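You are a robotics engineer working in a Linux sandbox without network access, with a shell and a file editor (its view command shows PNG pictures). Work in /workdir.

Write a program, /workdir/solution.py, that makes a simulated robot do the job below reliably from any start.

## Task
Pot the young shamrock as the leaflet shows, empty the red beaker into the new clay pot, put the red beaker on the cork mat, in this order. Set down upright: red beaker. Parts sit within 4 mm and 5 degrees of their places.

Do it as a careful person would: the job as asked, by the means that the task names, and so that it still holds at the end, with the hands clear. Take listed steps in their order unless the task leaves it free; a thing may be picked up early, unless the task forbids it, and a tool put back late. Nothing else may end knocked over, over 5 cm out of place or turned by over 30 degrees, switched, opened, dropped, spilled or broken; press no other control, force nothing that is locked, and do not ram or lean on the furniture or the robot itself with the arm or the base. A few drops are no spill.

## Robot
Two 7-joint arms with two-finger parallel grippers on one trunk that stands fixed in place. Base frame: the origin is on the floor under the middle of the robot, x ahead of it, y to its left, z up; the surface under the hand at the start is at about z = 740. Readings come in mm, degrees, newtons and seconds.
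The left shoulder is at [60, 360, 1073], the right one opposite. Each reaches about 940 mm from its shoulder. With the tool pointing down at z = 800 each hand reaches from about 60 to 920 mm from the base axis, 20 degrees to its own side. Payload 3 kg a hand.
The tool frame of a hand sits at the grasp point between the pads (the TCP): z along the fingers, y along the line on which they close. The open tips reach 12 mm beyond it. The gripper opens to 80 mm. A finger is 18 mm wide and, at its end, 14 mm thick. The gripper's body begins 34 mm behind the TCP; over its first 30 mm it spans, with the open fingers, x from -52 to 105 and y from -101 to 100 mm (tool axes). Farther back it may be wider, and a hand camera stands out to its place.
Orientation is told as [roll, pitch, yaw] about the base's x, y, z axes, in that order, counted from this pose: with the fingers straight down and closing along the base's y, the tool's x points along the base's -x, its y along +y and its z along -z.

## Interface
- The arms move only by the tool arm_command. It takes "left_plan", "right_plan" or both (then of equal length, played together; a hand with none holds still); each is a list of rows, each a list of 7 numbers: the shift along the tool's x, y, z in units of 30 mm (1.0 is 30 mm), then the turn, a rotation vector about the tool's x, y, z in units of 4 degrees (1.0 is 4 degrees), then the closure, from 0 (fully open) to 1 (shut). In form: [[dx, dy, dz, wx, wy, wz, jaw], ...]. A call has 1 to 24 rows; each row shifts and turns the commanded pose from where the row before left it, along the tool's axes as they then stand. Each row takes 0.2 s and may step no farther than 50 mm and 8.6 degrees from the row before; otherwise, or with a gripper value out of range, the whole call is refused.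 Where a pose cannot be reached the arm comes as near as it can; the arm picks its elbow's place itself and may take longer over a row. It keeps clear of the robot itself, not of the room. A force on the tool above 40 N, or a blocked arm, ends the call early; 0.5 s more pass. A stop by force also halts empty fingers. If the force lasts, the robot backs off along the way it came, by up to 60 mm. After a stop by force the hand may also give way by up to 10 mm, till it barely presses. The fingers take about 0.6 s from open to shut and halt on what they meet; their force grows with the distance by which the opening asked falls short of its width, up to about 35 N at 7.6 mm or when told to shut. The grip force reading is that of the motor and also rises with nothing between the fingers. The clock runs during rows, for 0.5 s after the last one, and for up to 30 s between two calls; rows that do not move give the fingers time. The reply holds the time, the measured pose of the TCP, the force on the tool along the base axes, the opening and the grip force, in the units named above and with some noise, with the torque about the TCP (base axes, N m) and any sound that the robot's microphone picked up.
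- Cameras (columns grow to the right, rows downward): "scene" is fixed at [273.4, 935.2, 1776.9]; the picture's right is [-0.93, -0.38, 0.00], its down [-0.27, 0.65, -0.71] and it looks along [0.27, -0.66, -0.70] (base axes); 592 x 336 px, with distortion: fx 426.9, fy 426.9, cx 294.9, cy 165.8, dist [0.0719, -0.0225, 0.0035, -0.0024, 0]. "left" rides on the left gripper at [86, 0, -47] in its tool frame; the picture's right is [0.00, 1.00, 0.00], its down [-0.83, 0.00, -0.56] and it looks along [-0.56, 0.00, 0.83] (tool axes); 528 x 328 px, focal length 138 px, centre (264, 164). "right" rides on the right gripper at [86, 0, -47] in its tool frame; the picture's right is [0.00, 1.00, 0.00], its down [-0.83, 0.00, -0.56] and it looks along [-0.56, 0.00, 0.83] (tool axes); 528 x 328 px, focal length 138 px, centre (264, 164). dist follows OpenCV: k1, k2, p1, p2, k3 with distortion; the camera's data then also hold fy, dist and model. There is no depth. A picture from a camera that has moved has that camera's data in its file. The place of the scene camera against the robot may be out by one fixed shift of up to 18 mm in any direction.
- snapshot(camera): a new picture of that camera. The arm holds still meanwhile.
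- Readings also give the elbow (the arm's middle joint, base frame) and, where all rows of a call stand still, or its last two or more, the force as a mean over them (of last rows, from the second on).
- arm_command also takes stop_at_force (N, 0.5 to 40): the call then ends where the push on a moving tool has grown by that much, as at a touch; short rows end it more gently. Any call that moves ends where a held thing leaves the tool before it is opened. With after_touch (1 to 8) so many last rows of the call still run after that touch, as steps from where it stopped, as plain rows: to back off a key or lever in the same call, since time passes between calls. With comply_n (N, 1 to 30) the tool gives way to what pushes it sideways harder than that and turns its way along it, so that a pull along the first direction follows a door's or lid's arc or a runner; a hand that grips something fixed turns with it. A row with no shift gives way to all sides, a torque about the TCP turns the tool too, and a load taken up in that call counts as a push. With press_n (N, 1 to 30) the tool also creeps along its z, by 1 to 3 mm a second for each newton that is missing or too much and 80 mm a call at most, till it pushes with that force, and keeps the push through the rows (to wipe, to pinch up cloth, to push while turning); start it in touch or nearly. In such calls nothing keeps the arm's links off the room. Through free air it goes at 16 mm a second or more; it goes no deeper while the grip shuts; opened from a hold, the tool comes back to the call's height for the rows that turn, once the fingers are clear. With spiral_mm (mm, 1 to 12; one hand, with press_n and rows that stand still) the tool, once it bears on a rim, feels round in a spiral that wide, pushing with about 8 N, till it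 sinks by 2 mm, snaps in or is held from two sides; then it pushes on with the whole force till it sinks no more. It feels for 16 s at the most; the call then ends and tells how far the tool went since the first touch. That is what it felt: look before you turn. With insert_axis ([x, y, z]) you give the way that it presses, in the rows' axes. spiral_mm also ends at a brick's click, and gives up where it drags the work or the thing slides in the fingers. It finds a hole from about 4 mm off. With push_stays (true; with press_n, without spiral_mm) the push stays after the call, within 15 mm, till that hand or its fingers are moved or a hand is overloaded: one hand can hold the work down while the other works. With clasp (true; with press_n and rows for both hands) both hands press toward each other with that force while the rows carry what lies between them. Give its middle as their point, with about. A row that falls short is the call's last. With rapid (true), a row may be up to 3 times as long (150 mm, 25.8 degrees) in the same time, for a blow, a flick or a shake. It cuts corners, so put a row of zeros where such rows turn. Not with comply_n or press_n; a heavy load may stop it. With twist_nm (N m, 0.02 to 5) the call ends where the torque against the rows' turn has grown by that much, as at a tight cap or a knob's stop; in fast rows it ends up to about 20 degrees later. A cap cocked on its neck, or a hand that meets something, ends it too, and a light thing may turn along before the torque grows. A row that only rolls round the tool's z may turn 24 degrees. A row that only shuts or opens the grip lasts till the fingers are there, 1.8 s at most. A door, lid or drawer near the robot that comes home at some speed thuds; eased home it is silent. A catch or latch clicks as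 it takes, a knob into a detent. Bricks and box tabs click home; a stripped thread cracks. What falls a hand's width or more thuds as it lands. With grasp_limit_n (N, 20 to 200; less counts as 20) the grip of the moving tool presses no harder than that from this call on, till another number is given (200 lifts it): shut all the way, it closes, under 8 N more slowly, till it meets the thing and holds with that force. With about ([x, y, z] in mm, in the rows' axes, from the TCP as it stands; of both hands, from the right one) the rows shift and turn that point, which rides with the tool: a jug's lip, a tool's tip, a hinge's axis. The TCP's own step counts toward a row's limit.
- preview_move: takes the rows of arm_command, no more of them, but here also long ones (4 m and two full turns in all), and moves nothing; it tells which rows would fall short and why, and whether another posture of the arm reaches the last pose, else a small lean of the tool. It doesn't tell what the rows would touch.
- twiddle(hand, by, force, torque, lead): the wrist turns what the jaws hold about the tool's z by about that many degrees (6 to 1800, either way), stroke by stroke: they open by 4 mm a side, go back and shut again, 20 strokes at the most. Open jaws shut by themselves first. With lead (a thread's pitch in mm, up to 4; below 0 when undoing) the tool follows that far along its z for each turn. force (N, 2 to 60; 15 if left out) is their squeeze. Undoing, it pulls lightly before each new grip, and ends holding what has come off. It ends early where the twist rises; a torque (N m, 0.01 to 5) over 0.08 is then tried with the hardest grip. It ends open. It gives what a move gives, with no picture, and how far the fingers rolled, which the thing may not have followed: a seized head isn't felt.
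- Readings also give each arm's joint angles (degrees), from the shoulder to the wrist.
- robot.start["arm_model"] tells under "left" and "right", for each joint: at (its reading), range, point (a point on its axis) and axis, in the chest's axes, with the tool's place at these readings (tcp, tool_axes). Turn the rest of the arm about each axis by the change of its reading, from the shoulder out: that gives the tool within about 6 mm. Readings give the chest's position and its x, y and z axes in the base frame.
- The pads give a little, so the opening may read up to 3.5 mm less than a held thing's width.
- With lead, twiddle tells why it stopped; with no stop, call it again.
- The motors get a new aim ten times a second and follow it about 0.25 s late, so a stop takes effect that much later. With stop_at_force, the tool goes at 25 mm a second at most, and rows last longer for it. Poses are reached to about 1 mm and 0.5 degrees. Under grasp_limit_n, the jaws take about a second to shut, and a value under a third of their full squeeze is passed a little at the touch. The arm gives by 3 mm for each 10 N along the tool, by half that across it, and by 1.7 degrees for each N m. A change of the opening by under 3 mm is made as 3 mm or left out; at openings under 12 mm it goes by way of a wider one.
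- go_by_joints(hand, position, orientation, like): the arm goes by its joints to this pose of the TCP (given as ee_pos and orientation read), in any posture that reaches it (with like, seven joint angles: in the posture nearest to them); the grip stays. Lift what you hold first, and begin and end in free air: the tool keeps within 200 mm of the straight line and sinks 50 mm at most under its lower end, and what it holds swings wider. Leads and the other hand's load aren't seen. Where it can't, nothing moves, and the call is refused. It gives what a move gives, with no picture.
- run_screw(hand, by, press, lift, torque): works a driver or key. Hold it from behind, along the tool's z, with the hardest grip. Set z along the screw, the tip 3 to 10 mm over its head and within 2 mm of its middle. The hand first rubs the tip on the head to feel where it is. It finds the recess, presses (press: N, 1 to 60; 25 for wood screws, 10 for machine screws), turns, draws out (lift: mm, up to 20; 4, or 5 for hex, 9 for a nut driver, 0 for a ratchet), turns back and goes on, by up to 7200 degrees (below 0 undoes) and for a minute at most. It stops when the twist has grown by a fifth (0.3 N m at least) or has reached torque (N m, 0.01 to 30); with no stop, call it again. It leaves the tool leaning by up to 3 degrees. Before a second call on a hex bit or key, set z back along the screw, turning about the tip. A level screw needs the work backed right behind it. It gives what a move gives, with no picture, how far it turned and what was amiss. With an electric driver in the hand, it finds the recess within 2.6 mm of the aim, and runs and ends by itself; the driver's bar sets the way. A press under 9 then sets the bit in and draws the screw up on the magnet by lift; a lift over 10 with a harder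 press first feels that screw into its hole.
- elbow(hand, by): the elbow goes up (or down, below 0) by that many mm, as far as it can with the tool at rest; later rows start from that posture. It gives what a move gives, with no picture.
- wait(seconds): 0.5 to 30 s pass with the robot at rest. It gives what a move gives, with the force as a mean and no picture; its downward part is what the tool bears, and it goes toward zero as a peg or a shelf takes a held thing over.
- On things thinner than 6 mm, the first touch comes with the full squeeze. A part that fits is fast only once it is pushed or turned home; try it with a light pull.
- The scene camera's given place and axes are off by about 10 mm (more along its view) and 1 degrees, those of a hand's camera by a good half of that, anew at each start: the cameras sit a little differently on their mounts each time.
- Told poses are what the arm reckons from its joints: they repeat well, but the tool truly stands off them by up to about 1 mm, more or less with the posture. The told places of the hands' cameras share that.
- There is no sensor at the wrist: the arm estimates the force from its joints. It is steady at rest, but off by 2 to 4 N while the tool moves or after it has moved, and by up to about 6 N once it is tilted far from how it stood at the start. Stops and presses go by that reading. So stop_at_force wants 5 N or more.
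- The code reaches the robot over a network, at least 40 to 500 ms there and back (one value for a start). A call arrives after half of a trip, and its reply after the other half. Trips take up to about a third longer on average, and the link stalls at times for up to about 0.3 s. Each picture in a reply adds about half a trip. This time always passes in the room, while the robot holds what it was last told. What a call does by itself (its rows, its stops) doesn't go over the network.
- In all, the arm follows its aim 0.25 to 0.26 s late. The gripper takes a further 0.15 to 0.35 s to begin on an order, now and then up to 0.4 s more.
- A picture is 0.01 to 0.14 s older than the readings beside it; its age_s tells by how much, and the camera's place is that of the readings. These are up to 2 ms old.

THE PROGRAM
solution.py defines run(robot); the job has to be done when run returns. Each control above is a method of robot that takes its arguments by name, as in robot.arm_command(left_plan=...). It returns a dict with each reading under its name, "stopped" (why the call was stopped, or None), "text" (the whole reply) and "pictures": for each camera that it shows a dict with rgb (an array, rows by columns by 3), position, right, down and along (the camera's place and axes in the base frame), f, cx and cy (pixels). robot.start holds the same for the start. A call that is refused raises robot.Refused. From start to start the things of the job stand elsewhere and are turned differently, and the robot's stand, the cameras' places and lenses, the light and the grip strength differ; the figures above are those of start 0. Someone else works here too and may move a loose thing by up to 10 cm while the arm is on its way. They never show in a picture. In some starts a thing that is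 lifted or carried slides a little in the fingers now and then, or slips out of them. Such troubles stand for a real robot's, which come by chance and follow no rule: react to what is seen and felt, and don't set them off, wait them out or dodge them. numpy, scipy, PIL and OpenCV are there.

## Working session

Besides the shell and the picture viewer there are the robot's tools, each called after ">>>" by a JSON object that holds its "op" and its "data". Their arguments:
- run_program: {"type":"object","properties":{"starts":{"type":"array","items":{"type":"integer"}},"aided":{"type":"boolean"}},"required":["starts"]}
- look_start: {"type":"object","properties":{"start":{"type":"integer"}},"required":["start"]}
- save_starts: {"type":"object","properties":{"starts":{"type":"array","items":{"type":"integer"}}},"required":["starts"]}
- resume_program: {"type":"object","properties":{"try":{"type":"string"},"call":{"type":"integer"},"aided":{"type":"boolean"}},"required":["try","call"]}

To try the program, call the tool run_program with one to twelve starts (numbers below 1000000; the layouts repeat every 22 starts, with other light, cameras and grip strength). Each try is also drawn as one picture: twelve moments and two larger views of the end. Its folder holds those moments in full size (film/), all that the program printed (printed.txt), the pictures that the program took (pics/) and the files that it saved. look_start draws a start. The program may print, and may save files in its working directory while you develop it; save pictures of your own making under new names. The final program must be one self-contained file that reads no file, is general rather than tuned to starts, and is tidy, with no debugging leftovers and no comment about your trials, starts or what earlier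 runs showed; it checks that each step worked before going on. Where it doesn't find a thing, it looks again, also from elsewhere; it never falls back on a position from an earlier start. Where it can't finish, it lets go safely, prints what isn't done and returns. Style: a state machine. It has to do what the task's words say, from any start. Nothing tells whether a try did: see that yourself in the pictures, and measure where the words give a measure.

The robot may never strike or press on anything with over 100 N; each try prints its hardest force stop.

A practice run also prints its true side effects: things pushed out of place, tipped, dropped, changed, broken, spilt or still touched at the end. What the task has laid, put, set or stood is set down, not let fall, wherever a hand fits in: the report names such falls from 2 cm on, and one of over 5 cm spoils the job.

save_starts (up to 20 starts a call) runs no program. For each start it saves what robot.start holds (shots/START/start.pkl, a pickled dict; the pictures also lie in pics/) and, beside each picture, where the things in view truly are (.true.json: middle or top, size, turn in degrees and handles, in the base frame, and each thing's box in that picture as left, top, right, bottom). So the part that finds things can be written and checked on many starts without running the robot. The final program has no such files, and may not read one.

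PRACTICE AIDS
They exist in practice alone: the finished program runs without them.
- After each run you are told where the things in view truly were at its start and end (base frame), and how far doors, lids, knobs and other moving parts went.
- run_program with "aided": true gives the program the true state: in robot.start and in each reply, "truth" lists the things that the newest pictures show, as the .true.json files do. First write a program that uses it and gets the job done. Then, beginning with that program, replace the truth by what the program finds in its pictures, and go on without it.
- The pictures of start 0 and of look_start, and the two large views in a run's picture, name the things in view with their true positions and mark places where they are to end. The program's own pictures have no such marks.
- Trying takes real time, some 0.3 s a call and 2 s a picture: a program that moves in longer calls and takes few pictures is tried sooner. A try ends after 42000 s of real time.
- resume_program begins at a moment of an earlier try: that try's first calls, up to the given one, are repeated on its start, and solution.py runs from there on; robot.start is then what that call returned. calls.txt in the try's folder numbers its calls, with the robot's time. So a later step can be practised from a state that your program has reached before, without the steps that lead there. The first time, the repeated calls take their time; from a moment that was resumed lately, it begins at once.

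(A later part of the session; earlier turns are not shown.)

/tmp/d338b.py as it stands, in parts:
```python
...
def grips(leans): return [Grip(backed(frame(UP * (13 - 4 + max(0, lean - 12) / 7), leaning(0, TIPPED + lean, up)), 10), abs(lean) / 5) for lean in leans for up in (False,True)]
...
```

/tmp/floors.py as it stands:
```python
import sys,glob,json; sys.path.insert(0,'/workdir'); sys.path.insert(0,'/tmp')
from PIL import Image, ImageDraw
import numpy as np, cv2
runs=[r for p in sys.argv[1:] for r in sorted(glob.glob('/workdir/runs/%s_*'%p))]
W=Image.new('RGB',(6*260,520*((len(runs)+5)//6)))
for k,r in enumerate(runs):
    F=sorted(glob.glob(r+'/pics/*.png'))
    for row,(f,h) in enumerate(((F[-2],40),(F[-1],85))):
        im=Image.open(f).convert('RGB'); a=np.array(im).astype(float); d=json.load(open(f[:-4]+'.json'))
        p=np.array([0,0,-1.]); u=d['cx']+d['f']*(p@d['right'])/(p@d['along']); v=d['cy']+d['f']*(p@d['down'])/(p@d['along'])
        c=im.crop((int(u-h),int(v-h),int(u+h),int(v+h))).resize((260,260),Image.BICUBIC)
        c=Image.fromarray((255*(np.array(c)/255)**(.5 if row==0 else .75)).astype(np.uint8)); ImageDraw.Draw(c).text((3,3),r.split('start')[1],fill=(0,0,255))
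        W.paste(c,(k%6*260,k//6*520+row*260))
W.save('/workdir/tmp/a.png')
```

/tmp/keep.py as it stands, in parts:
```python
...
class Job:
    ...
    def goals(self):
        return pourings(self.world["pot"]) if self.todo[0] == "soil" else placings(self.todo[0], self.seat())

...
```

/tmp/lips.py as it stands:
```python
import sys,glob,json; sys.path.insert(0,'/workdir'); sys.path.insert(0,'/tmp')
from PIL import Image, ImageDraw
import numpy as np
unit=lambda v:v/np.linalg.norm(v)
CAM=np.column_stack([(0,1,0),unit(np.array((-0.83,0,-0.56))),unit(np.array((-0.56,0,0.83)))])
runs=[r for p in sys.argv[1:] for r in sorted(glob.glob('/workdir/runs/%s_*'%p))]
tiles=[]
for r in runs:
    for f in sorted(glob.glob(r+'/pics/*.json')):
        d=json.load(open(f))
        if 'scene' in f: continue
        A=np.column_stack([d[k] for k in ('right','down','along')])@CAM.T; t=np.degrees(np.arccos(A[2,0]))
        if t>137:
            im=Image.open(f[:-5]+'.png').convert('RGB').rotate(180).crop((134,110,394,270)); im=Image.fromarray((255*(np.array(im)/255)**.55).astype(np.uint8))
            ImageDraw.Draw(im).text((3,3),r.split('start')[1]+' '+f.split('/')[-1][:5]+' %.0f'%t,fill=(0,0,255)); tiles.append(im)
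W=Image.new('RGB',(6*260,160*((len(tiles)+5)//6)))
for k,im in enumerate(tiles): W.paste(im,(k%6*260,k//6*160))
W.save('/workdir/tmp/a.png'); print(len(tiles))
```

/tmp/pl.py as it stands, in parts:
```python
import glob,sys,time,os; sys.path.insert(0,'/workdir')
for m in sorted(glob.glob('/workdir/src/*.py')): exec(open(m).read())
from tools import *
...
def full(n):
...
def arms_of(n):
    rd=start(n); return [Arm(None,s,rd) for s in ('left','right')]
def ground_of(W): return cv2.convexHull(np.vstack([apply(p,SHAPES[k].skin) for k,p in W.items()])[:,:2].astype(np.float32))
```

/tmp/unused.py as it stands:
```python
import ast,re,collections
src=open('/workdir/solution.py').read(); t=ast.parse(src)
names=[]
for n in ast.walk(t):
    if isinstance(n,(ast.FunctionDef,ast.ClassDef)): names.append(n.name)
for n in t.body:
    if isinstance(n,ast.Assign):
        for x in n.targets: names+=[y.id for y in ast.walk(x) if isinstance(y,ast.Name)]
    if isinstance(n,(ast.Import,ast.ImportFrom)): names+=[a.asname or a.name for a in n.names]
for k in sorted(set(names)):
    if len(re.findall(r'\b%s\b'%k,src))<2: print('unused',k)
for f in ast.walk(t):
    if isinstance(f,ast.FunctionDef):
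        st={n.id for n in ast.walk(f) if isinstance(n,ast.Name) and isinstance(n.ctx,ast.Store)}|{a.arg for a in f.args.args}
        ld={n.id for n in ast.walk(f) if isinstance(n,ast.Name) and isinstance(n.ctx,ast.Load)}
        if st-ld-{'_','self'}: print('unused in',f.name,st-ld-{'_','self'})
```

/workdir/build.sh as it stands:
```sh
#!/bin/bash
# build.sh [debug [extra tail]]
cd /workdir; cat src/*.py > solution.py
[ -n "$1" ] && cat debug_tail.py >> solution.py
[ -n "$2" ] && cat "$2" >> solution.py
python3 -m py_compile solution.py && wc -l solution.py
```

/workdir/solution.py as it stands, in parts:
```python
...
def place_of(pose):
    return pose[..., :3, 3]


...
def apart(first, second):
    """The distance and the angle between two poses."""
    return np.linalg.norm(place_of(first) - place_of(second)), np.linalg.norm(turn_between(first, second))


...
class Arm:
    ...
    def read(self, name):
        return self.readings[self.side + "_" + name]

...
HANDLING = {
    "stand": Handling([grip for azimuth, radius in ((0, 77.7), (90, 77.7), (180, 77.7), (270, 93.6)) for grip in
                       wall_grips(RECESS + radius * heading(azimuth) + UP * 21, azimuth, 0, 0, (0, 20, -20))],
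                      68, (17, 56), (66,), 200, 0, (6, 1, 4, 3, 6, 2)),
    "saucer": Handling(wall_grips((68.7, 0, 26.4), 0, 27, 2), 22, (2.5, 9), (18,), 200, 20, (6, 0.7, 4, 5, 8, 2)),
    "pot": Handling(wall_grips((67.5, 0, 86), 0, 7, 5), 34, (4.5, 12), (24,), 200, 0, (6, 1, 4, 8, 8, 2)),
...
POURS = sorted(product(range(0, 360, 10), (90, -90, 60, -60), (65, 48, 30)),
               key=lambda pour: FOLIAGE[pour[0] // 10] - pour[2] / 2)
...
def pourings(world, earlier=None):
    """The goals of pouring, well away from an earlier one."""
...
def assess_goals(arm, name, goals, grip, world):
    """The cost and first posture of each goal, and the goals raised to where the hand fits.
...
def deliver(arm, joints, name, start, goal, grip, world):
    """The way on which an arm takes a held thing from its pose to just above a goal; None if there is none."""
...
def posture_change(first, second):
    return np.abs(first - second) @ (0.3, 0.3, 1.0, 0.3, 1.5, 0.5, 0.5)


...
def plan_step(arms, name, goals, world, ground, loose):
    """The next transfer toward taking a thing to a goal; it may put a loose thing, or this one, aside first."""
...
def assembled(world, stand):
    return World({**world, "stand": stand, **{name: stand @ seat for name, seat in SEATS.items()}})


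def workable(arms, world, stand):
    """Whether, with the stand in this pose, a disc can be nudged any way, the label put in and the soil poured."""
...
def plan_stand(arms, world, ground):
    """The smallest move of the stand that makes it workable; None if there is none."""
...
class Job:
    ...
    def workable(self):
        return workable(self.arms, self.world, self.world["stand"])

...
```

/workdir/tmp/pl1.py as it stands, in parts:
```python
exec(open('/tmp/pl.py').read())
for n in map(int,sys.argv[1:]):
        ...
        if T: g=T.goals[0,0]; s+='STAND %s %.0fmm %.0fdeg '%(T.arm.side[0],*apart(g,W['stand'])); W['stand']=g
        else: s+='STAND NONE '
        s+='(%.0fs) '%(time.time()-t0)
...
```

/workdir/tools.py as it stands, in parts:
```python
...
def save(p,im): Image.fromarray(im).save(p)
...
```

```bash
cd /workdir; head -20 /tmp/pl.py; cat > /tmp/pl2.py <<'E'
import sys
exec(open('/tmp/pl.py').read().replace('/workdir/src',sys.argv[1]))
for n in map(int,sys.argv[2:]):
    W=full(n); arms=arms_of(n); G=ground_of(W); s='%d '%n
    if not workable(arms,W,W['stand']):
        T=plan_stand(arms,W,G)
        if T: g=T.goals[0,0]; s+='STAND %.0f/%.0f '%apart(g,W['stand']); W['stand']=g
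        else: s+='STAND NONE '
    W=assembled(W,W['stand']); goals=pourings(W); grip=HANDLING['beaker'].grips[0].tool
    for arm in arms:
        c=assess_goals(arm,'beaker',goals,grip,W)[0]; s+='%s:%d '%(arm.side[0],np.isfinite(c).sum())
    for _ in range(3):
        T=plan_step(arms,'beaker',goals,W,G,['beaker'])
        if not T or T.goals is goals: break
        W[T.name]=T.goals[0,0]; s+='[aside] '
    if not T: print(s,'NONE',flush=True); continue
    arm=T.arm; c,q,_=assess_goals(arm,'beaker',goals,T.grip,W); cc=c+posture_change(q,T.joints)
    k=next(k for k in np.argsort(cc) if deliver(arm,T.joints,'beaker',T.start,goals[k],T.grip,W)); s+='%s%s=%.0f '%(arm.side[0],str(POURS[k]).replace(' ',''),c[k])
    g2=pourings(W,goals[k]); c2,q2,_=assess_goals(arm,'beaker',g2,T.grip,W); cc=c2+posture_change(q2,q[k])+np.linalg.norm(place_of(g2[:,0]-goals[k,0]),axis=1)/100
    j=next((j for j in np.argsort(cc)[:12] if np.isfinite(cc[j]) and deliver(arm,q[k],'beaker',goals[k,0],g2[j],T.grip,W)),None)
    if j is None: s+='second: regrip (%s)'%[int(np.isfinite(assess_goals(a,'beaker',g2,grip,W)[0]).sum()) for a in arms]
    else: s+='%s=%.0f'%(str(POURS[int(np.argmin(np.abs(goals-g2[j]).sum((1,2,3))))]).replace(' ',''),c2[j])
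    print(s,flush=True)
E
grep -c "/workdir/src" /tmp/pl.py; rm -f tmp/bak150/solution.py; cp tmp/clean_150.py tmp/solution_150.py
(OMP_NUM_THREADS=1 OPENBLAS_NUM_THREADS=1 timeout 560 python3 /tmp/pl2.py /workdir/tmp/bak150 $(seq 0 21) > /tmp/old.txt 2>&1 &  OMP_NUM_THREADS=1 OPENBLAS_NUM_THREADS=1 timeout 560 python3 /tmp/pl2.py /workdir/src $(seq 0 21) > /tmp/new.txt 2>&1; wait); paste -d'\n' /tmp/old.txt /tmp/new.txt
```

```text
import glob,sys,time,os; sys.path.insert(0,'/workdir')
for m in sorted(glob.glob('/workdir/src/*.py')): exec(open(m).read())
from tools import *
tilt_of=lambda p:np.degrees(np.arccos(np.clip(p[2,2],-1,1)))
KEY={'drain':'drainage disc','coir':'coir disc','plant':'shamrock'}
def layout(n):
    W=World()
    for k,t in truth(n).items():
        if k in NAMES:
            k=KEY.get(NAMES[k],NAMES[k]); P=upright(t['centre'][0],t['centre'][1],t['foot_top_z'][0],t['yaw'])
            W[k]=P@frame((0,-96.5,0)) if k=='leaflet' else P
    W['block']=shifted(W['label'],-7*UP)
    return W
import pickle
for f in surveys():
    n=int(f.split('start')[1].split('/')[0])%22
EXTRA={}
if os.path.exists('/workdir/tmp/extra.pkl'): EXTRA=pickle.load(open('/workdir/tmp/extra.pkl','rb'))
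else:
    for f in surveys():
1
0 STAND 0/13 l:9 r:27 r(20,-60,65)=6 (200,90,30)=14
0 STAND 0/13 l:5 r:19 [aside] r(20,-90,65)=7 (200,90,30)=14
1 STAND 30/0 l:13 r:26 r(350,-90,65)=3 (160,60,30)=15
1 STAND 30/0 l:6 r:19 r(350,-90,65)=3 (160,60,30)=15
2 l:29 r:19 r(270,-60,65)=3 second: regrip ([25, 0])
2 l:22 r:12 r(270,-60,65)=4 second: regrip ([18, 0])
3 l:33 r:26 r(350,-60,65)=3 (160,60,30)=15
3 l:26 r:18 r(350,-90,65)=3 (160,60,30)=15
4 l:59 r:40 r(340,-60,65)=3 (130,60,48)=8
4 l:56 r:35 r(340,-60,65)=4 (130,60,48)=8
5 STAND 30/0 l:6 r:26 r(0,-60,65)=5 (170,60,30)=16
5 STAND 30/0 l:4 r:20 r(10,-60,65)=6 (170,60,30)=16
6 STAND 0/13 l:6 r:41 r(60,-60,65)=3 (220,60,48)=9
6 STAND 0/13 l:4 r:36 r(60,-90,65)=3 (220,60,48)=9
7 STAND 30/0 l:29 r:21 r(350,-60,65)=3 (160,60,30)=17
7 STAND 30/0 l:22 r:14 r(350,-90,65)=5 (160,60,30)=17
8 l:44 r:72 r(120,-60,65)=4 (340,-90,65)=3
8 l:39 r:68 r(120,-60,65)=4 (340,-90,65)=3
9 l:82 r:68 r(50,60,65)=3 (270,-60,65)=2
9 l:77 r:64 r(50,60,65)=3 (270,-60,65)=2
10 l:10 r:26 r(50,-90,65)=3 (230,60,30)=17
10 l:6 r:19 r(50,-90,65)=3 (220,60,30)=17
11 STAND 30/0 l:13 r:27 r(350,-60,65)=4 (150,60,30)=15
11 STAND 30/0 l:7 r:20 r(350,-60,65)=4 (150,60,30)=15
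12 STAND 44/13 l:66 r:49 r(200,-60,65)=3 (0,60,48)=9
12 STAND 44/13 l:62 r:46 r(200,-90,65)=3 (0,60,48)=9
13 l:2 r:30 r(340,-60,65)=3 (130,60,48)=8
13 l:2 r:24 r(340,-60,65)=4 (130,60,48)=8
14 l:17 r:29 r(340,-60,65)=3 (150,60,30)=14
14 l:11 r:23 r(340,-90,65)=4 (150,60,30)=14
15 STAND 30/0 l:10 r:30 r(10,-60,65)=5 (170,60,30)=16
15 STAND 30/0 l:6 r:24 r(0,-90,65)=5 (170,60,30)=16
16 l:6 r:35 r(350,-60,65)=3 (150,60,48)=12
16 l:4 r:28 r(340,-90,65)=4 (150,60,48)=12
17 l:22 r:27 r(350,-60,65)=3 (160,60,30)=15
17 l:16 r:18 r(350,-90,65)=4 (160,60,30)=15
```

```bash
cd /workdir; (OMP_NUM_THREADS=1 timeout 400 python3 /tmp/pl2.py /workdir/src 18 19 > /tmp/old.txt 2>&1 &  OMP_NUM_THREADS=1 timeout 400 python3 /tmp/pl2.py /workdir/src 20 21 > /tmp/new.txt 2>&1; wait); cat /tmp/old.txt /tmp/new.txt; ./build.sh debug
```

```text
18 l:0 r:27 r(10,-90,65)=5 (190,90,30)=15
19 l:30 r:14 r(280,-60,65)=4 (80,60,30)=17
20 STAND 44/26 l:38 r:28 r(130,-90,65)=3 (290,60,48)=10
21 l:10 r:26 r(340,-90,65)=3 (150,60,30)=14
1945 solution.py
```

>>> {"op": "run_program", "data": {"starts": [1051,1044,1028,382,1050,1049], "aided": true}}

```text
start 1051: the program ran to its end; ended at 588 s after 315 calls; force stops 0; side effects: none; picture: runs/156_start1051/film.png
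truly, at the start (base frame, mm): wooden pot stand middle [769.0, -23.0, 750.0], turned -91.0 degrees; yellow name label middle [627.0, -185.0, 769.0], turned -111.0 degrees; glazed saucer middle [648.0, 228.0, 753.0], turned -1.0 degrees; new clay pot middle [867.0, 312.0, 783.0], turned 82.0 degrees; drainage disc middle [642.0, 467.0, 746.0], turned -122.0 degrees; coir disc middle [774.0, 154.0, 747.0], turned -65.0 degrees; young shamrock middle [823.0, -156.0, 763.0], turned -2.0 degrees; red beaker middle [572.0, -20.0, 810.0], turned -14.0 degrees; cork mat top [729.0, -318.0, 745.0], turned 124.0 degrees; third young leaf tuft middle [799.0, -148.0, 838.0], turned to 0.0 degrees (shut -45.0, open 60.0); fourth young leaf tuft middle [807.0, -177.0, 836.0], turned to 0.0 degrees (shut -45.0, open 60.0); second young leaf tuft middle [824.0, -128.0, 834.0], turned to 0.0 degrees (shut -45.0, open 60.0); fifth young leaf tuft middle [838.0, -179.0, 834.0], turned to 0.0 degrees (shut -45.0, open 60.0); first young leaf tuft middle [852.0, -149.0, 830.0], turned to 0.0 degrees (shut -45.0, open 60.0); little label block middle [627.0, -185.0, 750.0], turned -111.0 degrees; cork mat middle [729.0, -318.0, 743.0], turned 124.0 degrees
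truly, at the end (base frame, mm): wooden pot stand middle [769.0, -23.0, 750.0], turned -91.0 degrees; yellow name label middle [681.0, -21.0, 769.0], turned -91.0 degrees; glazed saucer middle [784.0, -22.0, 759.0], turned -33.0 degrees; new clay pot middle [784.0, -22.0, 795.0], turned 68.0 degrees; young shamrock middle [786.0, -22.0, 807.0], turned 0.0 degrees; red beaker middle [730.0, -317.0, 816.0], turned -10.0 degrees; cork mat top [729.0, -318.0, 745.0], turned 124.0 degrees
truly, parts that move: third young leaf tuft turns from -45 (shut) to 60 (open) degrees: 0 at the start, 0 to 0.1 on the way, 0.1 at the end; fourth young leaf tuft turns from -45 (shut) to 60 (open) degrees: 0 at the start, -11.9 to 0 on the way, -0.7 at the end; second young leaf tuft turns from -45 (shut) to 60 (open) degrees: 0 at the start, -21.8 to 0 on the way, -0.6 at the end; fifth young leaf tuft turns from -45 (shut) to 60 (open) degrees: 0 at the start, 0 to 0 on the way, -0 at the end; first young leaf tuft turns from -45 (shut) to 60 (open) degrees: 0 at the start, 0 to 0 on the way, -0 at the end

start 1044: the program ran to its end; ended at 808 s after 393 calls; force stops 0; side effects: none; picture: runs/156_start1044/film.png
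truly, at the start (base frame, mm): wooden pot stand middle [811.0, -81.0, 750.0], turned -161.0 degrees; yellow name label middle [648.0, -86.0, 769.0], turned -95.0 degrees; glazed saucer middle [614.0, 257.0, 753.0], turned -95.0 degrees; new clay pot middle [815.0, 276.0, 783.0], turned 168.0 degrees; drainage disc middle [599.0, 392.0, 746.0], turned 75.0 degrees; coir disc middle [842.0, 442.0, 747.0], turned 24.0 degrees; young shamrock middle [781.0, -320.0, 763.0], turned 138.0 degrees; red beaker middle [557.0, -79.0, 810.0], turned -76.0 degrees; cork mat top [616.0, -222.0, 745.0], turned -95.0 degrees; cork mat middle [616.0, -222.0, 743.0], turned -95.0 degrees; first young leaf tuft middle [755.0, -307.0, 830.0], turned to 0.0 degrees (shut -45.0, open 60.0); little label block middle [648.0, -86.0, 750.0], turned -95.0 degrees; second young leaf tuft middle [763.0, -341.0, 834.0], turned to 0.0 degrees (shut -45.0, open 60.0); fifth young leaf tuft middle [785.0, -293.0, 834.0], turned to 0.0 degrees (shut -45.0, open 60.0)
truly, at the end (base frame, mm): wooden pot stand middle [811.0, -81.0, 750.0], turned -161.0 degrees; yellow name label middle [783.0, 1.0, 769.0], turned -161.0 degrees; glazed saucer middle [818.0, -97.0, 759.0], turned -153.0 degrees; new clay pot middle [817.0, -96.0, 795.0], turned 68.0 degrees; young shamrock middle [816.0, -94.0, 807.0], turned 145.0 degrees; red beaker middle [616.0, -225.0, 816.0], turned -81.0 degrees; cork mat top [616.0, -222.0, 745.0], turned -95.0 degrees
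truly, parts that move: first young leaf tuft turns from -45 (shut) to 60 (open) degrees: 0 at the start, -4.8 to 0 on the way, -0.7 at the end; second young leaf tuft turns from -45 (shut) to 60 (open) degrees: 0 at the start, -18.3 to 0 on the way, -0.7 at the end; fifth young leaf tuft turns from -45 (shut) to 60 (open) degrees: 0 at the start, -28.4 to 0 on the way, -0.6 at the end; fourth young leaf tuft turns from -45 (shut) to 60 (open) degrees: 0 at the start, 0 to 0 on the way, 0 at the end; third young leaf tuft turns from -45 (shut) to 60 (open) degrees: 0 at the start, 0 to 0 on the way, 0 at the end

start 1028: the program ran to its end; ended at 818 s after 364 calls; force stops 0; side effects: none; picture: runs/156_start1028/film.png
truly, at the start (base frame, mm): wooden pot stand middle [788.0, -122.0, 750.0], turned -96.0 degrees; yellow name label middle [641.0, -301.0, 769.0], turned -118.0 degrees; glazed saucer middle [627.0, 153.0, 753.0], turned 59.0 degrees; new clay pot middle [835.0, 89.0, 783.0], turned -17.0 degrees; drainage disc middle [599.0, 312.0, 746.0], turned -96.0 degrees; coir disc middle [852.0, 261.0, 747.0], turned -57.0 degrees; young shamrock middle [611.0, -178.0, 763.0], turned -173.0 degrees; red beaker middle [862.0, -295.0, 810.0], turned -178.0 degrees; cork mat top [736.0, -461.0, 745.0], turned -151.0 degrees; second young leaf tuft middle [615.0, -205.0, 834.0], turned to 0.0 degrees (shut -45.0, open 60.0); third young leaf tuft middle [637.0, -182.0, 838.0], turned to 0.0 degrees (shut -45.0, open 60.0); first young leaf tuft middle [584.0, -189.0, 830.0], turned to 0.0 degrees (shut -45.0, open 60.0); fourth young leaf tuft middle [625.0, -155.0, 836.0], turned to 0.0 degrees (shut -45.0, open 60.0); fifth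 young leaf tuft middle [593.0, -157.0, 834.0], turned to 0.0 degrees (shut -45.0, open 60.0); little label block middle [641.0, -301.0, 750.0], turned -118.0 degrees; cork mat middle [736.0, -461.0, 743.0], turned -151.0 degrees
truly, at the end (base frame, mm): wooden pot stand middle [788.0, -122.0, 750.0], turned -96.0 degrees; yellow name label middle [701.0, -112.0, 769.0], turned -96.0 degrees; glazed saucer middle [805.0, -124.0, 759.0], turned 39.0 degrees; new clay pot middle [803.0, -124.0, 795.0], turned -25.0 degrees; young shamrock middle [803.0, -124.0, 807.0], turned 137.0 degrees; red beaker middle [736.0, -463.0, 816.0], turned 45.0 degrees; cork mat top [736.0, -461.0, 745.0], turned -151.0 degrees
truly, parts that move: second young leaf tuft turns from -45 (shut) to 60 (open) degrees: 0 at the start, -16.4 to 0 on the way, -0.4 at the end; third young leaf tuft turns from -45 (shut) to 60 (open) degrees: 0 at the start, 0 to 0 on the way, -0 at the end; first young leaf tuft turns from -45 (shut) to 60 (open) degrees: 0 at the start, -4.2 to 0 on the way, -0.6 at the end; fourth young leaf tuft turns from -45 (shut) to 60 (open) degrees: 0 at the start, 0 to 0 on the way, 0 at the end; fifth young leaf tuft turns from -45 (shut) to 60 (open) degrees: 0 at the start, -28.8 to 0 on the way, -0.5 at the end

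start 382: the program ran to its end; ended at 717 s after 362 calls; force stops 0; side effects: none; picture: runs/156_start382/film.png
truly, at the start (base frame, mm): wooden pot stand middle [644.0, -73.0, 750.0], turned -92.0 degrees; yellow name label middle [609.0, -264.0, 769.0], turned -98.0 degrees; glazed saucer middle [855.0, 299.0, 753.0], turned -51.0 degrees; new clay pot middle [633.0, 181.0, 783.0], turned 176.0 degrees; drainage disc middle [805.0, 76.0, 746.0], turned 131.0 degrees; coir disc middle [857.0, -25.0, 747.0], turned -115.0 degrees; young shamrock middle [901.0, -130.0, 763.0], turned -116.0 degrees; red beaker middle [705.0, -257.0, 810.0], turned -72.0 degrees; cork mat top [732.0, -480.0, 745.0], turned -73.0 degrees; little label block middle [609.0, -264.0, 750.0], turned -98.0 degrees
truly, at the end (base frame, mm): wooden pot stand middle [644.0, -73.0, 750.0], turned -92.0 degrees; yellow name label middle [556.0, -69.0, 769.0], turned -92.0 degrees; glazed saucer middle [659.0, -73.0, 759.0], turned -112.0 degrees; new clay pot middle [660.0, -74.0, 795.0], turned 174.0 degrees; young shamrock middle [659.0, -72.0, 807.0], turned -50.0 degrees; red beaker middle [731.0, -480.0, 816.0], turned -157.0 degrees; cork mat top [732.0, -480.0, 745.0], turned -73.0 degrees
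truly, parts that move: fourth young leaf tuft turns from -45 (shut) to 60 (open) degrees: 0 at the start, -25.1 to 0 on the way, -0.7 at the end; fifth young leaf tuft turns from -45 (shut) to 60 (open) degrees: 0 at the start, -30.9 to 0 on the way, -0.5 at the end; third young leaf tuft turns from -45 (shut) to 60 (open) degrees: 0 at the start, -3.3 to 0.7 on the way, 0.1 at the end; first young leaf tuft turns from -45 (shut) to 60 (open) degrees: 0 at the start, -21.7 to 0 on the way, -0.4 at the end; second young leaf tuft turns from -45 (shut) to 60 (open) degrees: 0 at the start, -18.1 to 0 on the way, -0.5 at the end

start 1050: the program ran to its end; ended at 925 s after 451 calls; force stops 0; side effects: none; picture: runs/156_start1050/film.png
truly, at the start (base frame, mm): wooden pot stand middle [788.0, -122.0, 750.0], turned -96.0 degrees; yellow name label middle [641.0, -301.0, 769.0], turned -118.0 degrees; glazed saucer middle [627.0, 153.0, 753.0], turned 59.0 degrees; new clay pot middle [835.0, 89.0, 783.0], turned -17.0 degrees; drainage disc middle [599.0, 313.0, 746.0], turned -96.0 degrees; coir disc middle [852.0, 261.0, 747.0], turned -57.0 degrees; young shamrock middle [611.0, -178.0, 763.0], turned -173.0 degrees; red beaker middle [862.0, -295.0, 810.0], turned -178.0 degrees; cork mat top [736.0, -460.0, 745.0], turned -151.0 degrees; second young leaf tuft middle [615.0, -205.0, 834.0], turned to 0.0 degrees (shut -45.0, open 60.0); third young leaf tuft middle [637.0, -182.0, 838.0], turned to 0.0 degrees (shut -45.0, open 60.0); first young leaf tuft middle [584.0, -189.0, 830.0], turned to 0.0 degrees (shut -45.0, open 60.0); fifth young leaf tuft middle [593.0, -157.0, 834.0], turned to 0.0 degrees (shut -45.0, open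 60.0); fourth young leaf tuft middle [625.0, -155.0, 836.0], turned to 0.0 degrees (shut -45.0, open 60.0); little label block middle [641.0, -301.0, 750.0], turned -118.0 degrees
truly, at the end (base frame, mm): wooden pot stand middle [788.0, -122.0, 750.0], turned -96.0 degrees; yellow name label middle [701.0, -111.0, 769.0], turned -97.0 degrees; glazed saucer middle [806.0, -124.0, 759.0], turned 39.0 degrees; new clay pot middle [805.0, -123.0, 795.0], turned -24.0 degrees; young shamrock middle [803.0, -123.0, 807.0], turned 149.0 degrees; red beaker middle [737.0, -461.0, 816.0], turned 30.0 degrees; cork mat top [736.0, -460.0, 745.0], turned -151.0 degrees
truly, parts that move: second young leaf tuft turns from -45 (shut) to 60 (open) degrees: 0 at the start, -17.9 to 0 on the way, -0.6 at the end; third young leaf tuft turns from -45 (shut) to 60 (open) degrees: 0 at the start, 0 to 0 on the way, 0 at the end; first young leaf tuft turns from -45 (shut) to 60 (open) degrees: 0 at the start, -3.8 to 0 on the way, -0.6 at the end; fifth young leaf tuft turns from -45 (shut) to 60 (open) degrees: 0 at the start, -27.7 to 0 on the way, -0.6 at the end; fourth young leaf tuft turns from -45 (shut) to 60 (open) degrees: 0 at the start, 0 to 0 on the way, -0 at the end

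start 1049: the program ran to its end; ended at 765 s after 393 calls; force stops 0; side effects: none; picture: runs/156_start1049/film.png
truly, at the start (base frame, mm): wooden pot stand middle [812.0, -82.0, 750.0], turned -110.0 degrees; yellow name label middle [609.0, -144.0, 769.0], turned -70.0 degrees; glazed saucer middle [604.0, 166.0, 753.0], turned 111.0 degrees; new clay pot middle [829.0, 148.0, 783.0], turned -73.0 degrees; drainage disc middle [755.0, 321.0, 746.0], turned 152.0 degrees; coir disc middle [630.0, 384.0, 747.0], turned 109.0 degrees; young shamrock middle [803.0, -316.0, 763.0], turned 89.0 degrees; red beaker middle [762.0, -401.0, 810.0], turned 75.0 degrees; cork mat top [651.0, -374.0, 745.0], turned -86.0 degrees; little label block middle [609.0, -144.0, 750.0], turned -70.0 degrees
truly, at the end (base frame, mm): wooden pot stand middle [786.0, -96.0, 750.0], turned -110.0 degrees; yellow name label middle [703.0, -67.0, 769.0], turned -110.0 degrees; glazed saucer middle [800.0, -103.0, 759.0], turned 106.0 degrees; new clay pot middle [802.0, -101.0, 795.0], turned -93.0 degrees; young shamrock middle [801.0, -99.0, 807.0], turned 137.0 degrees; red beaker middle [652.0, -374.0, 816.0], turned 48.0 degrees; cork mat top [651.0, -374.0, 745.0], turned -86.0 degrees; cork mat middle [651.0, -374.0, 743.0], turned -86.0 degrees
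truly, parts that move: first young leaf tuft turns from -45 (shut) to 60 (open) degrees: 0 at the start, -6.2 to 0 on the way, -0.6 at the end; second young leaf tuft turns from -45 (shut) to 60 (open) degrees: 0 at the start, -18.5 to 0 on the way, -0.4 at the end; fifth young leaf tuft turns from -45 (shut) to 60 (open) degrees: 0 at the start, -28.4 to 0 on the way, -0.5 at the end; third young leaf tuft turns from -45 (shut) to 60 (open) degrees: 0 at the start, 0 to 0 on the way, 0 at the end; fourth young leaf tuft turns from -45 (shut) to 60 (open) degrees: 0 at the start, 0 to 0 on the way, -0 at the end
```

```bash
cd /workdir; python3 /tmp/floors.py 156; cp tmp/a.png tmp/b.png; sed -i 's/if t>137:/if t>149:/' /tmp/lips.py; python3 /tmp/lips.py 156 2>/dev/null; python3 -c "
from PIL import Image
a=Image.open('tmp/a.png'); b=Image.open('tmp/b.png').crop((0,0,1560,260)); W=Image.new('RGB',(1560,a.height+260)); W.paste(b,(0,0)); W.paste(a,(0,260)); W.save('tmp/a.png')"; for r in runs/156_*; do echo $r; grep -h "POUR\|END\|STOP.*\(above\|40\|block\)" $r/log.txt | cut -c1-250; done
```

```text
6
runs/156_start1028
606.7 #269 POUR (130, -60, 65) az -94 plant-rel 129 e(0.4,-0.4,-0.8) e(0.1,0.8,0.2) TRUEMISS (0.4,-0.9) z784 tilt0
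653.1 #289 POURED TRUEMISS (0.4,-0.9) z784 tilt0 TRUEMISS (0.3,0.1) z771 tilt0 TRUEMISS (0.4,-0.9) z752 tilt0
663.3 #292 POUR (280, 60, 30) az 58 plant-rel 281 e(0.4,-0.4,-0.8) e(-0.7,0.7,0.9) TRUEMISS (0.4,-0.9) z784 tilt0
753.9 #333 POURED TRUEMISS (0.4,-0.9) z784 tilt0 TRUEMISS (0.3,0.1) z771 tilt0 TRUEMISS (0.4,-0.9) z752 tilt0
818.1 #364 END todo [] [] sauc (0.2,1.1) z746 tilt0 pot (0.4,-0.9) z752 tilt0 drai (1.3,0.2) z759 tilt0 coir (0.3,0.1) z771 tilt0 sham (0.4,-0.9) z784 tilt0 labe (-0.9,-0.1) z747 tilt0 beak (1.0,1.7) z746 tilt0
runs/156_start1044
624.6 #302 POUR (120, -60, 65) az -95 plant-rel 120 e(0.3,0.0,-0.8) e(0.1,0.3,-0.3) TRUEMISS (-0.2,-1.1) z784 tilt0
666.1 #322 POURED TRUEMISS (-0.5,-2.1) z784 tilt0 TRUEMISS (-2.4,-1.4) z771 tilt0 TRUEMISS (-0.8,0.1) z752 tilt0
674.5 #325 POUR (280, 60, 30) az 68 plant-rel 283 e(0.3,0.0,-0.8) e(-0.2,1.2,0.1) TRUEMISS (-0.5,-2.1) z784 tilt0
756.6 #366 POURED TRUEMISS (-0.5,-2.1) z784 tilt0 TRUEMISS (-2.4,-1.4) z771 tilt0 TRUEMISS (-0.8,0.1) z752 tilt0
807.7 #393 END todo [] [] sauc (-1.4,1.4) z746 tilt0 pot (-0.8,0.1) z752 tilt0 drai (-0.8,0.1) z759 tilt0 coir (-2.4,-1.4) z771 tilt0 sham (-0.5,-2.1) z784 tilt0 labe (-0.2,0.9) z747 tilt0 beak (3.0,0.3) z746 tilt0
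runs/156_start1049
533.0 #263 POUR (130, -60, 65) az -93 plant-rel 130 e(-2.5,0.7,-0.8) e(-0.5,-0.1,-0.7) TRUEMISS (-2.3,-0.9) z784 tilt0
573.5 #283 POURED TRUEMISS (-2.3,-0.9) z784 tilt0 TRUEMISS (0.5,0.1) z771 tilt0 TRUEMISS (-0.8,0.7) z752 tilt0
582.1 #286 POUR (280, 60, 30) az 59 plant-rel 282 e(-2.5,0.7,-0.8) e(-0.5,0.6,-0.4) TRUEMISS (-2.3,-0.9) z784 tilt0
660.7 #327 POURED TRUEMISS (-2.3,-0.9) z784 tilt0 TRUEMISS (0.5,0.1) z771 tilt0 TRUEMISS (-0.8,0.7) z752 tilt0
765.0 #393 END todo [] [] sauc (1.8,-0.5) z746 tilt0 pot (-0.8,0.7) z752 tilt0 drai (0.5,0.1) z759 tilt0 coir (0.5,0.1) z771 tilt0 sham (-2.3,-0.9) z784 tilt0 labe (1.1,-0.4) z747 tilt0 beak (0.1,1.0) z746 tilt0
runs/156_start1050
599.8 #279 POUR (120, -60, 65) az -93 plant-rel 118 e(0.1,0.7,-0.8) e(-0.1,-0.1,-0.3) TRUEMISS (0.4,-0.9) z784 tilt0
642.8 #299 POURED TRUEMISS (0.4,-0.9) z784 tilt0 TRUEMISS (-0.7,0.0) z771 tilt0 TRUEMISS (-0.8,1.0) z752 tilt0
711.9 #339 POUR (300, 90, 48) az 90 plant-rel 301 e(0.1,0.7,-0.8) e(-0.9,-0.6,0.2) TRUEMISS (0.4,-0.9) z784 tilt0
798.4 #380 POURED TRUEMISS (-0.6,-1.0) z784 tilt0 TRUEMISS (-0.7,0.0) z771 tilt0 TRUEMISS (-0.8,1.0) z752 tilt0
925.1 #451 END todo [] [] sauc (0.1,2.1) z746 tilt0 pot (-0.8,1.0) z752 tilt0 drai (-0.6,-1.0) z759 tilt0 coir (-0.7,0.0) z771 tilt0 sham (-0.6,-1.0) z784 tilt0 labe (-1.8,-0.2) z747 tilt0 beak (-0.4,1.4) z746 tilt0
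runs/156_start1051
413.1 #224 POUR (270, -60, 65) az -91 plant-rel 269 e(0.2,0.3,-0.8) e(-0.0,-0.0,0.1) TRUEMISS (-0.3,-0.0) z784 tilt0
452.2 #244 POURED TRUEMISS (-1.3,1.0) z784 tilt0 TRUEMISS (-1.3,-1.0) z771 tilt0 TRUEMISS (-1.3,-1.0) z752 tilt0
460.4 #247 POUR (70, 60, 30) az 70 plant-rel 70 e(0.2,0.3,-0.8) e(0.4,0.2,0.6) TRUEMISS (-1.3,1.0) z784 tilt0
537.9 #288 POURED TRUEMISS (-1.3,1.0) z784 tilt0 TRUEMISS (-1.3,-1.0) z771 tilt0 TRUEMISS (-1.3,-1.0) z752 tilt0
587.8 #315 END todo [] [] sauc (-1.3,-1.0) z746 tilt0 pot (-1.3,-1.0) z752 tilt0 drai (-2.3,-1.0) z759 tilt0 coir (-1.3,-1.0) z771 tilt0 sham (-1.3,1.0) z784 tilt0 labe (-0.5,-0.5) z747 tilt0 beak (0.3,-1.4) z746 tilt0
runs/156_start382
503.1 #264 POUR (60, -60, 65) az 10 plant-rel 60 e(-0.0,-0.2,-0.8) e(-0.3,-0.1,-0.4) TRUEMISS (-1.6,-0.0) z784 tilt0
544.1 #284 POURED TRUEMISS (-1.6,-0.0) z784 tilt0 TRUEMISS (1.4,1.1) z771 tilt0 TRUEMISS (0.4,0.0) z752 tilt0
573.8 #289 POUR (280, -90, 65) az -130 plant-rel 280 e(-0.0,-0.2,-0.8) e(0.8,0.7,0.1 t0/1) TRUEMISS (-1.6,-0.0) z784 tilt0
659.1 #331 POURED TRUEMISS (-1.5,-1.0) z784 tilt0 TRUEMISS (1.4,1.1) z771 tilt0 TRUEMISS (0.4,0.0) z752 tilt0
717.4 #362 END todo [] [] sauc (-0.5,-1.0) z746 tilt0 pot (0.4,0.0) z752 tilt0 drai (-0.5,-1.0) z759 tilt0 coir (1.4,1.1) z771 tilt0 sham (-1.5,-1.0) z784 tilt0 labe (-0.9,-0.6) z747 tilt0 beak (-0.3,-1.0) z746 tilt0
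```

View /workdir/tmp/a.png

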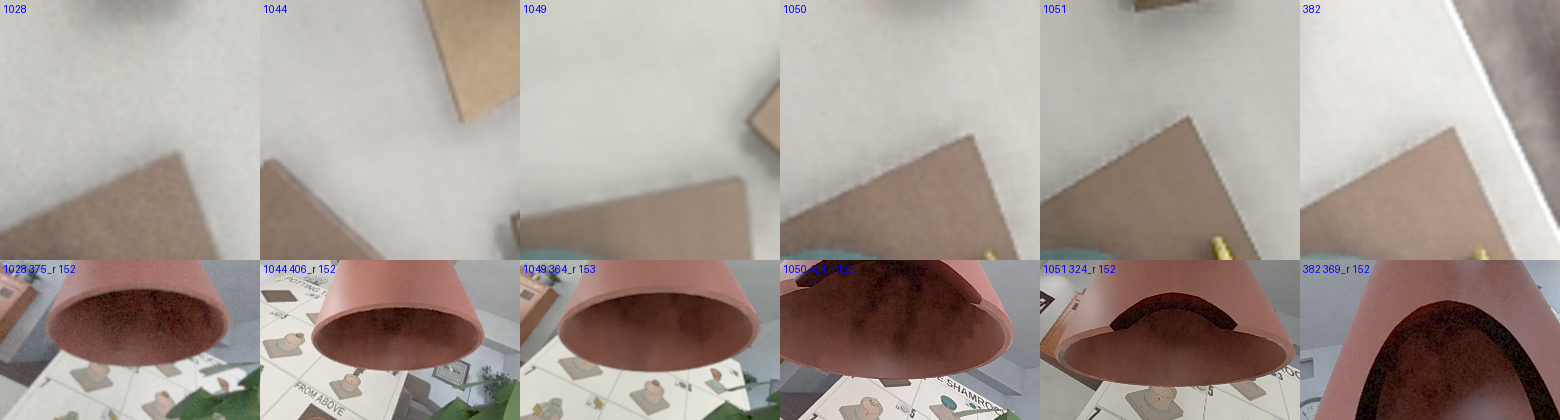

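```bash
cd /workdir && ./build.sh && python3 /tmp/unused.py; awk 'length>120' solution.py; wc -l solution.py; mkdir -p tmp/bak157 && cp -r src/* tmp/bak157/ && cp solution.py tmp/clean_157.py; diff tmp/clean_150.py solution.py; grep -n -i "truth\|debug\|open(" solution.py | head
```

```text
1827 solution.py
unused in search {'score'}
1827 solution.py
886c886,887
< # is in its sweep along the rim. Soil heaps up steeply, so the lip goes to and fro while most of it flows.
---
> # is in its sweep along the rim. Soil heaps up steeply, so the lip goes to and fro while most of it flows; the last
> # crumbs lock together and only slide off a very steep wall.
889c890
<                  (125, 66.5, 109, 1), (127.5, 67.5, 112, 0), (140, 73, 125, 0)])
---
>                  (125, 66.5, 109, 1), (127.5, 67.5, 112, 0), (140, 72, 125, 0), (152, 72, 141, 0)])
892c893
< STAGES = np.transpose([np.interp([*LEAD_IN, *4 + np.arange(7 * LEG + 1) / LEG], range(len(POUR)), column)
---
> STAGES = np.transpose([np.interp([*LEAD_IN, *4 + np.arange(8 * LEG + 1) / LEG], range(len(POUR)), column)
```

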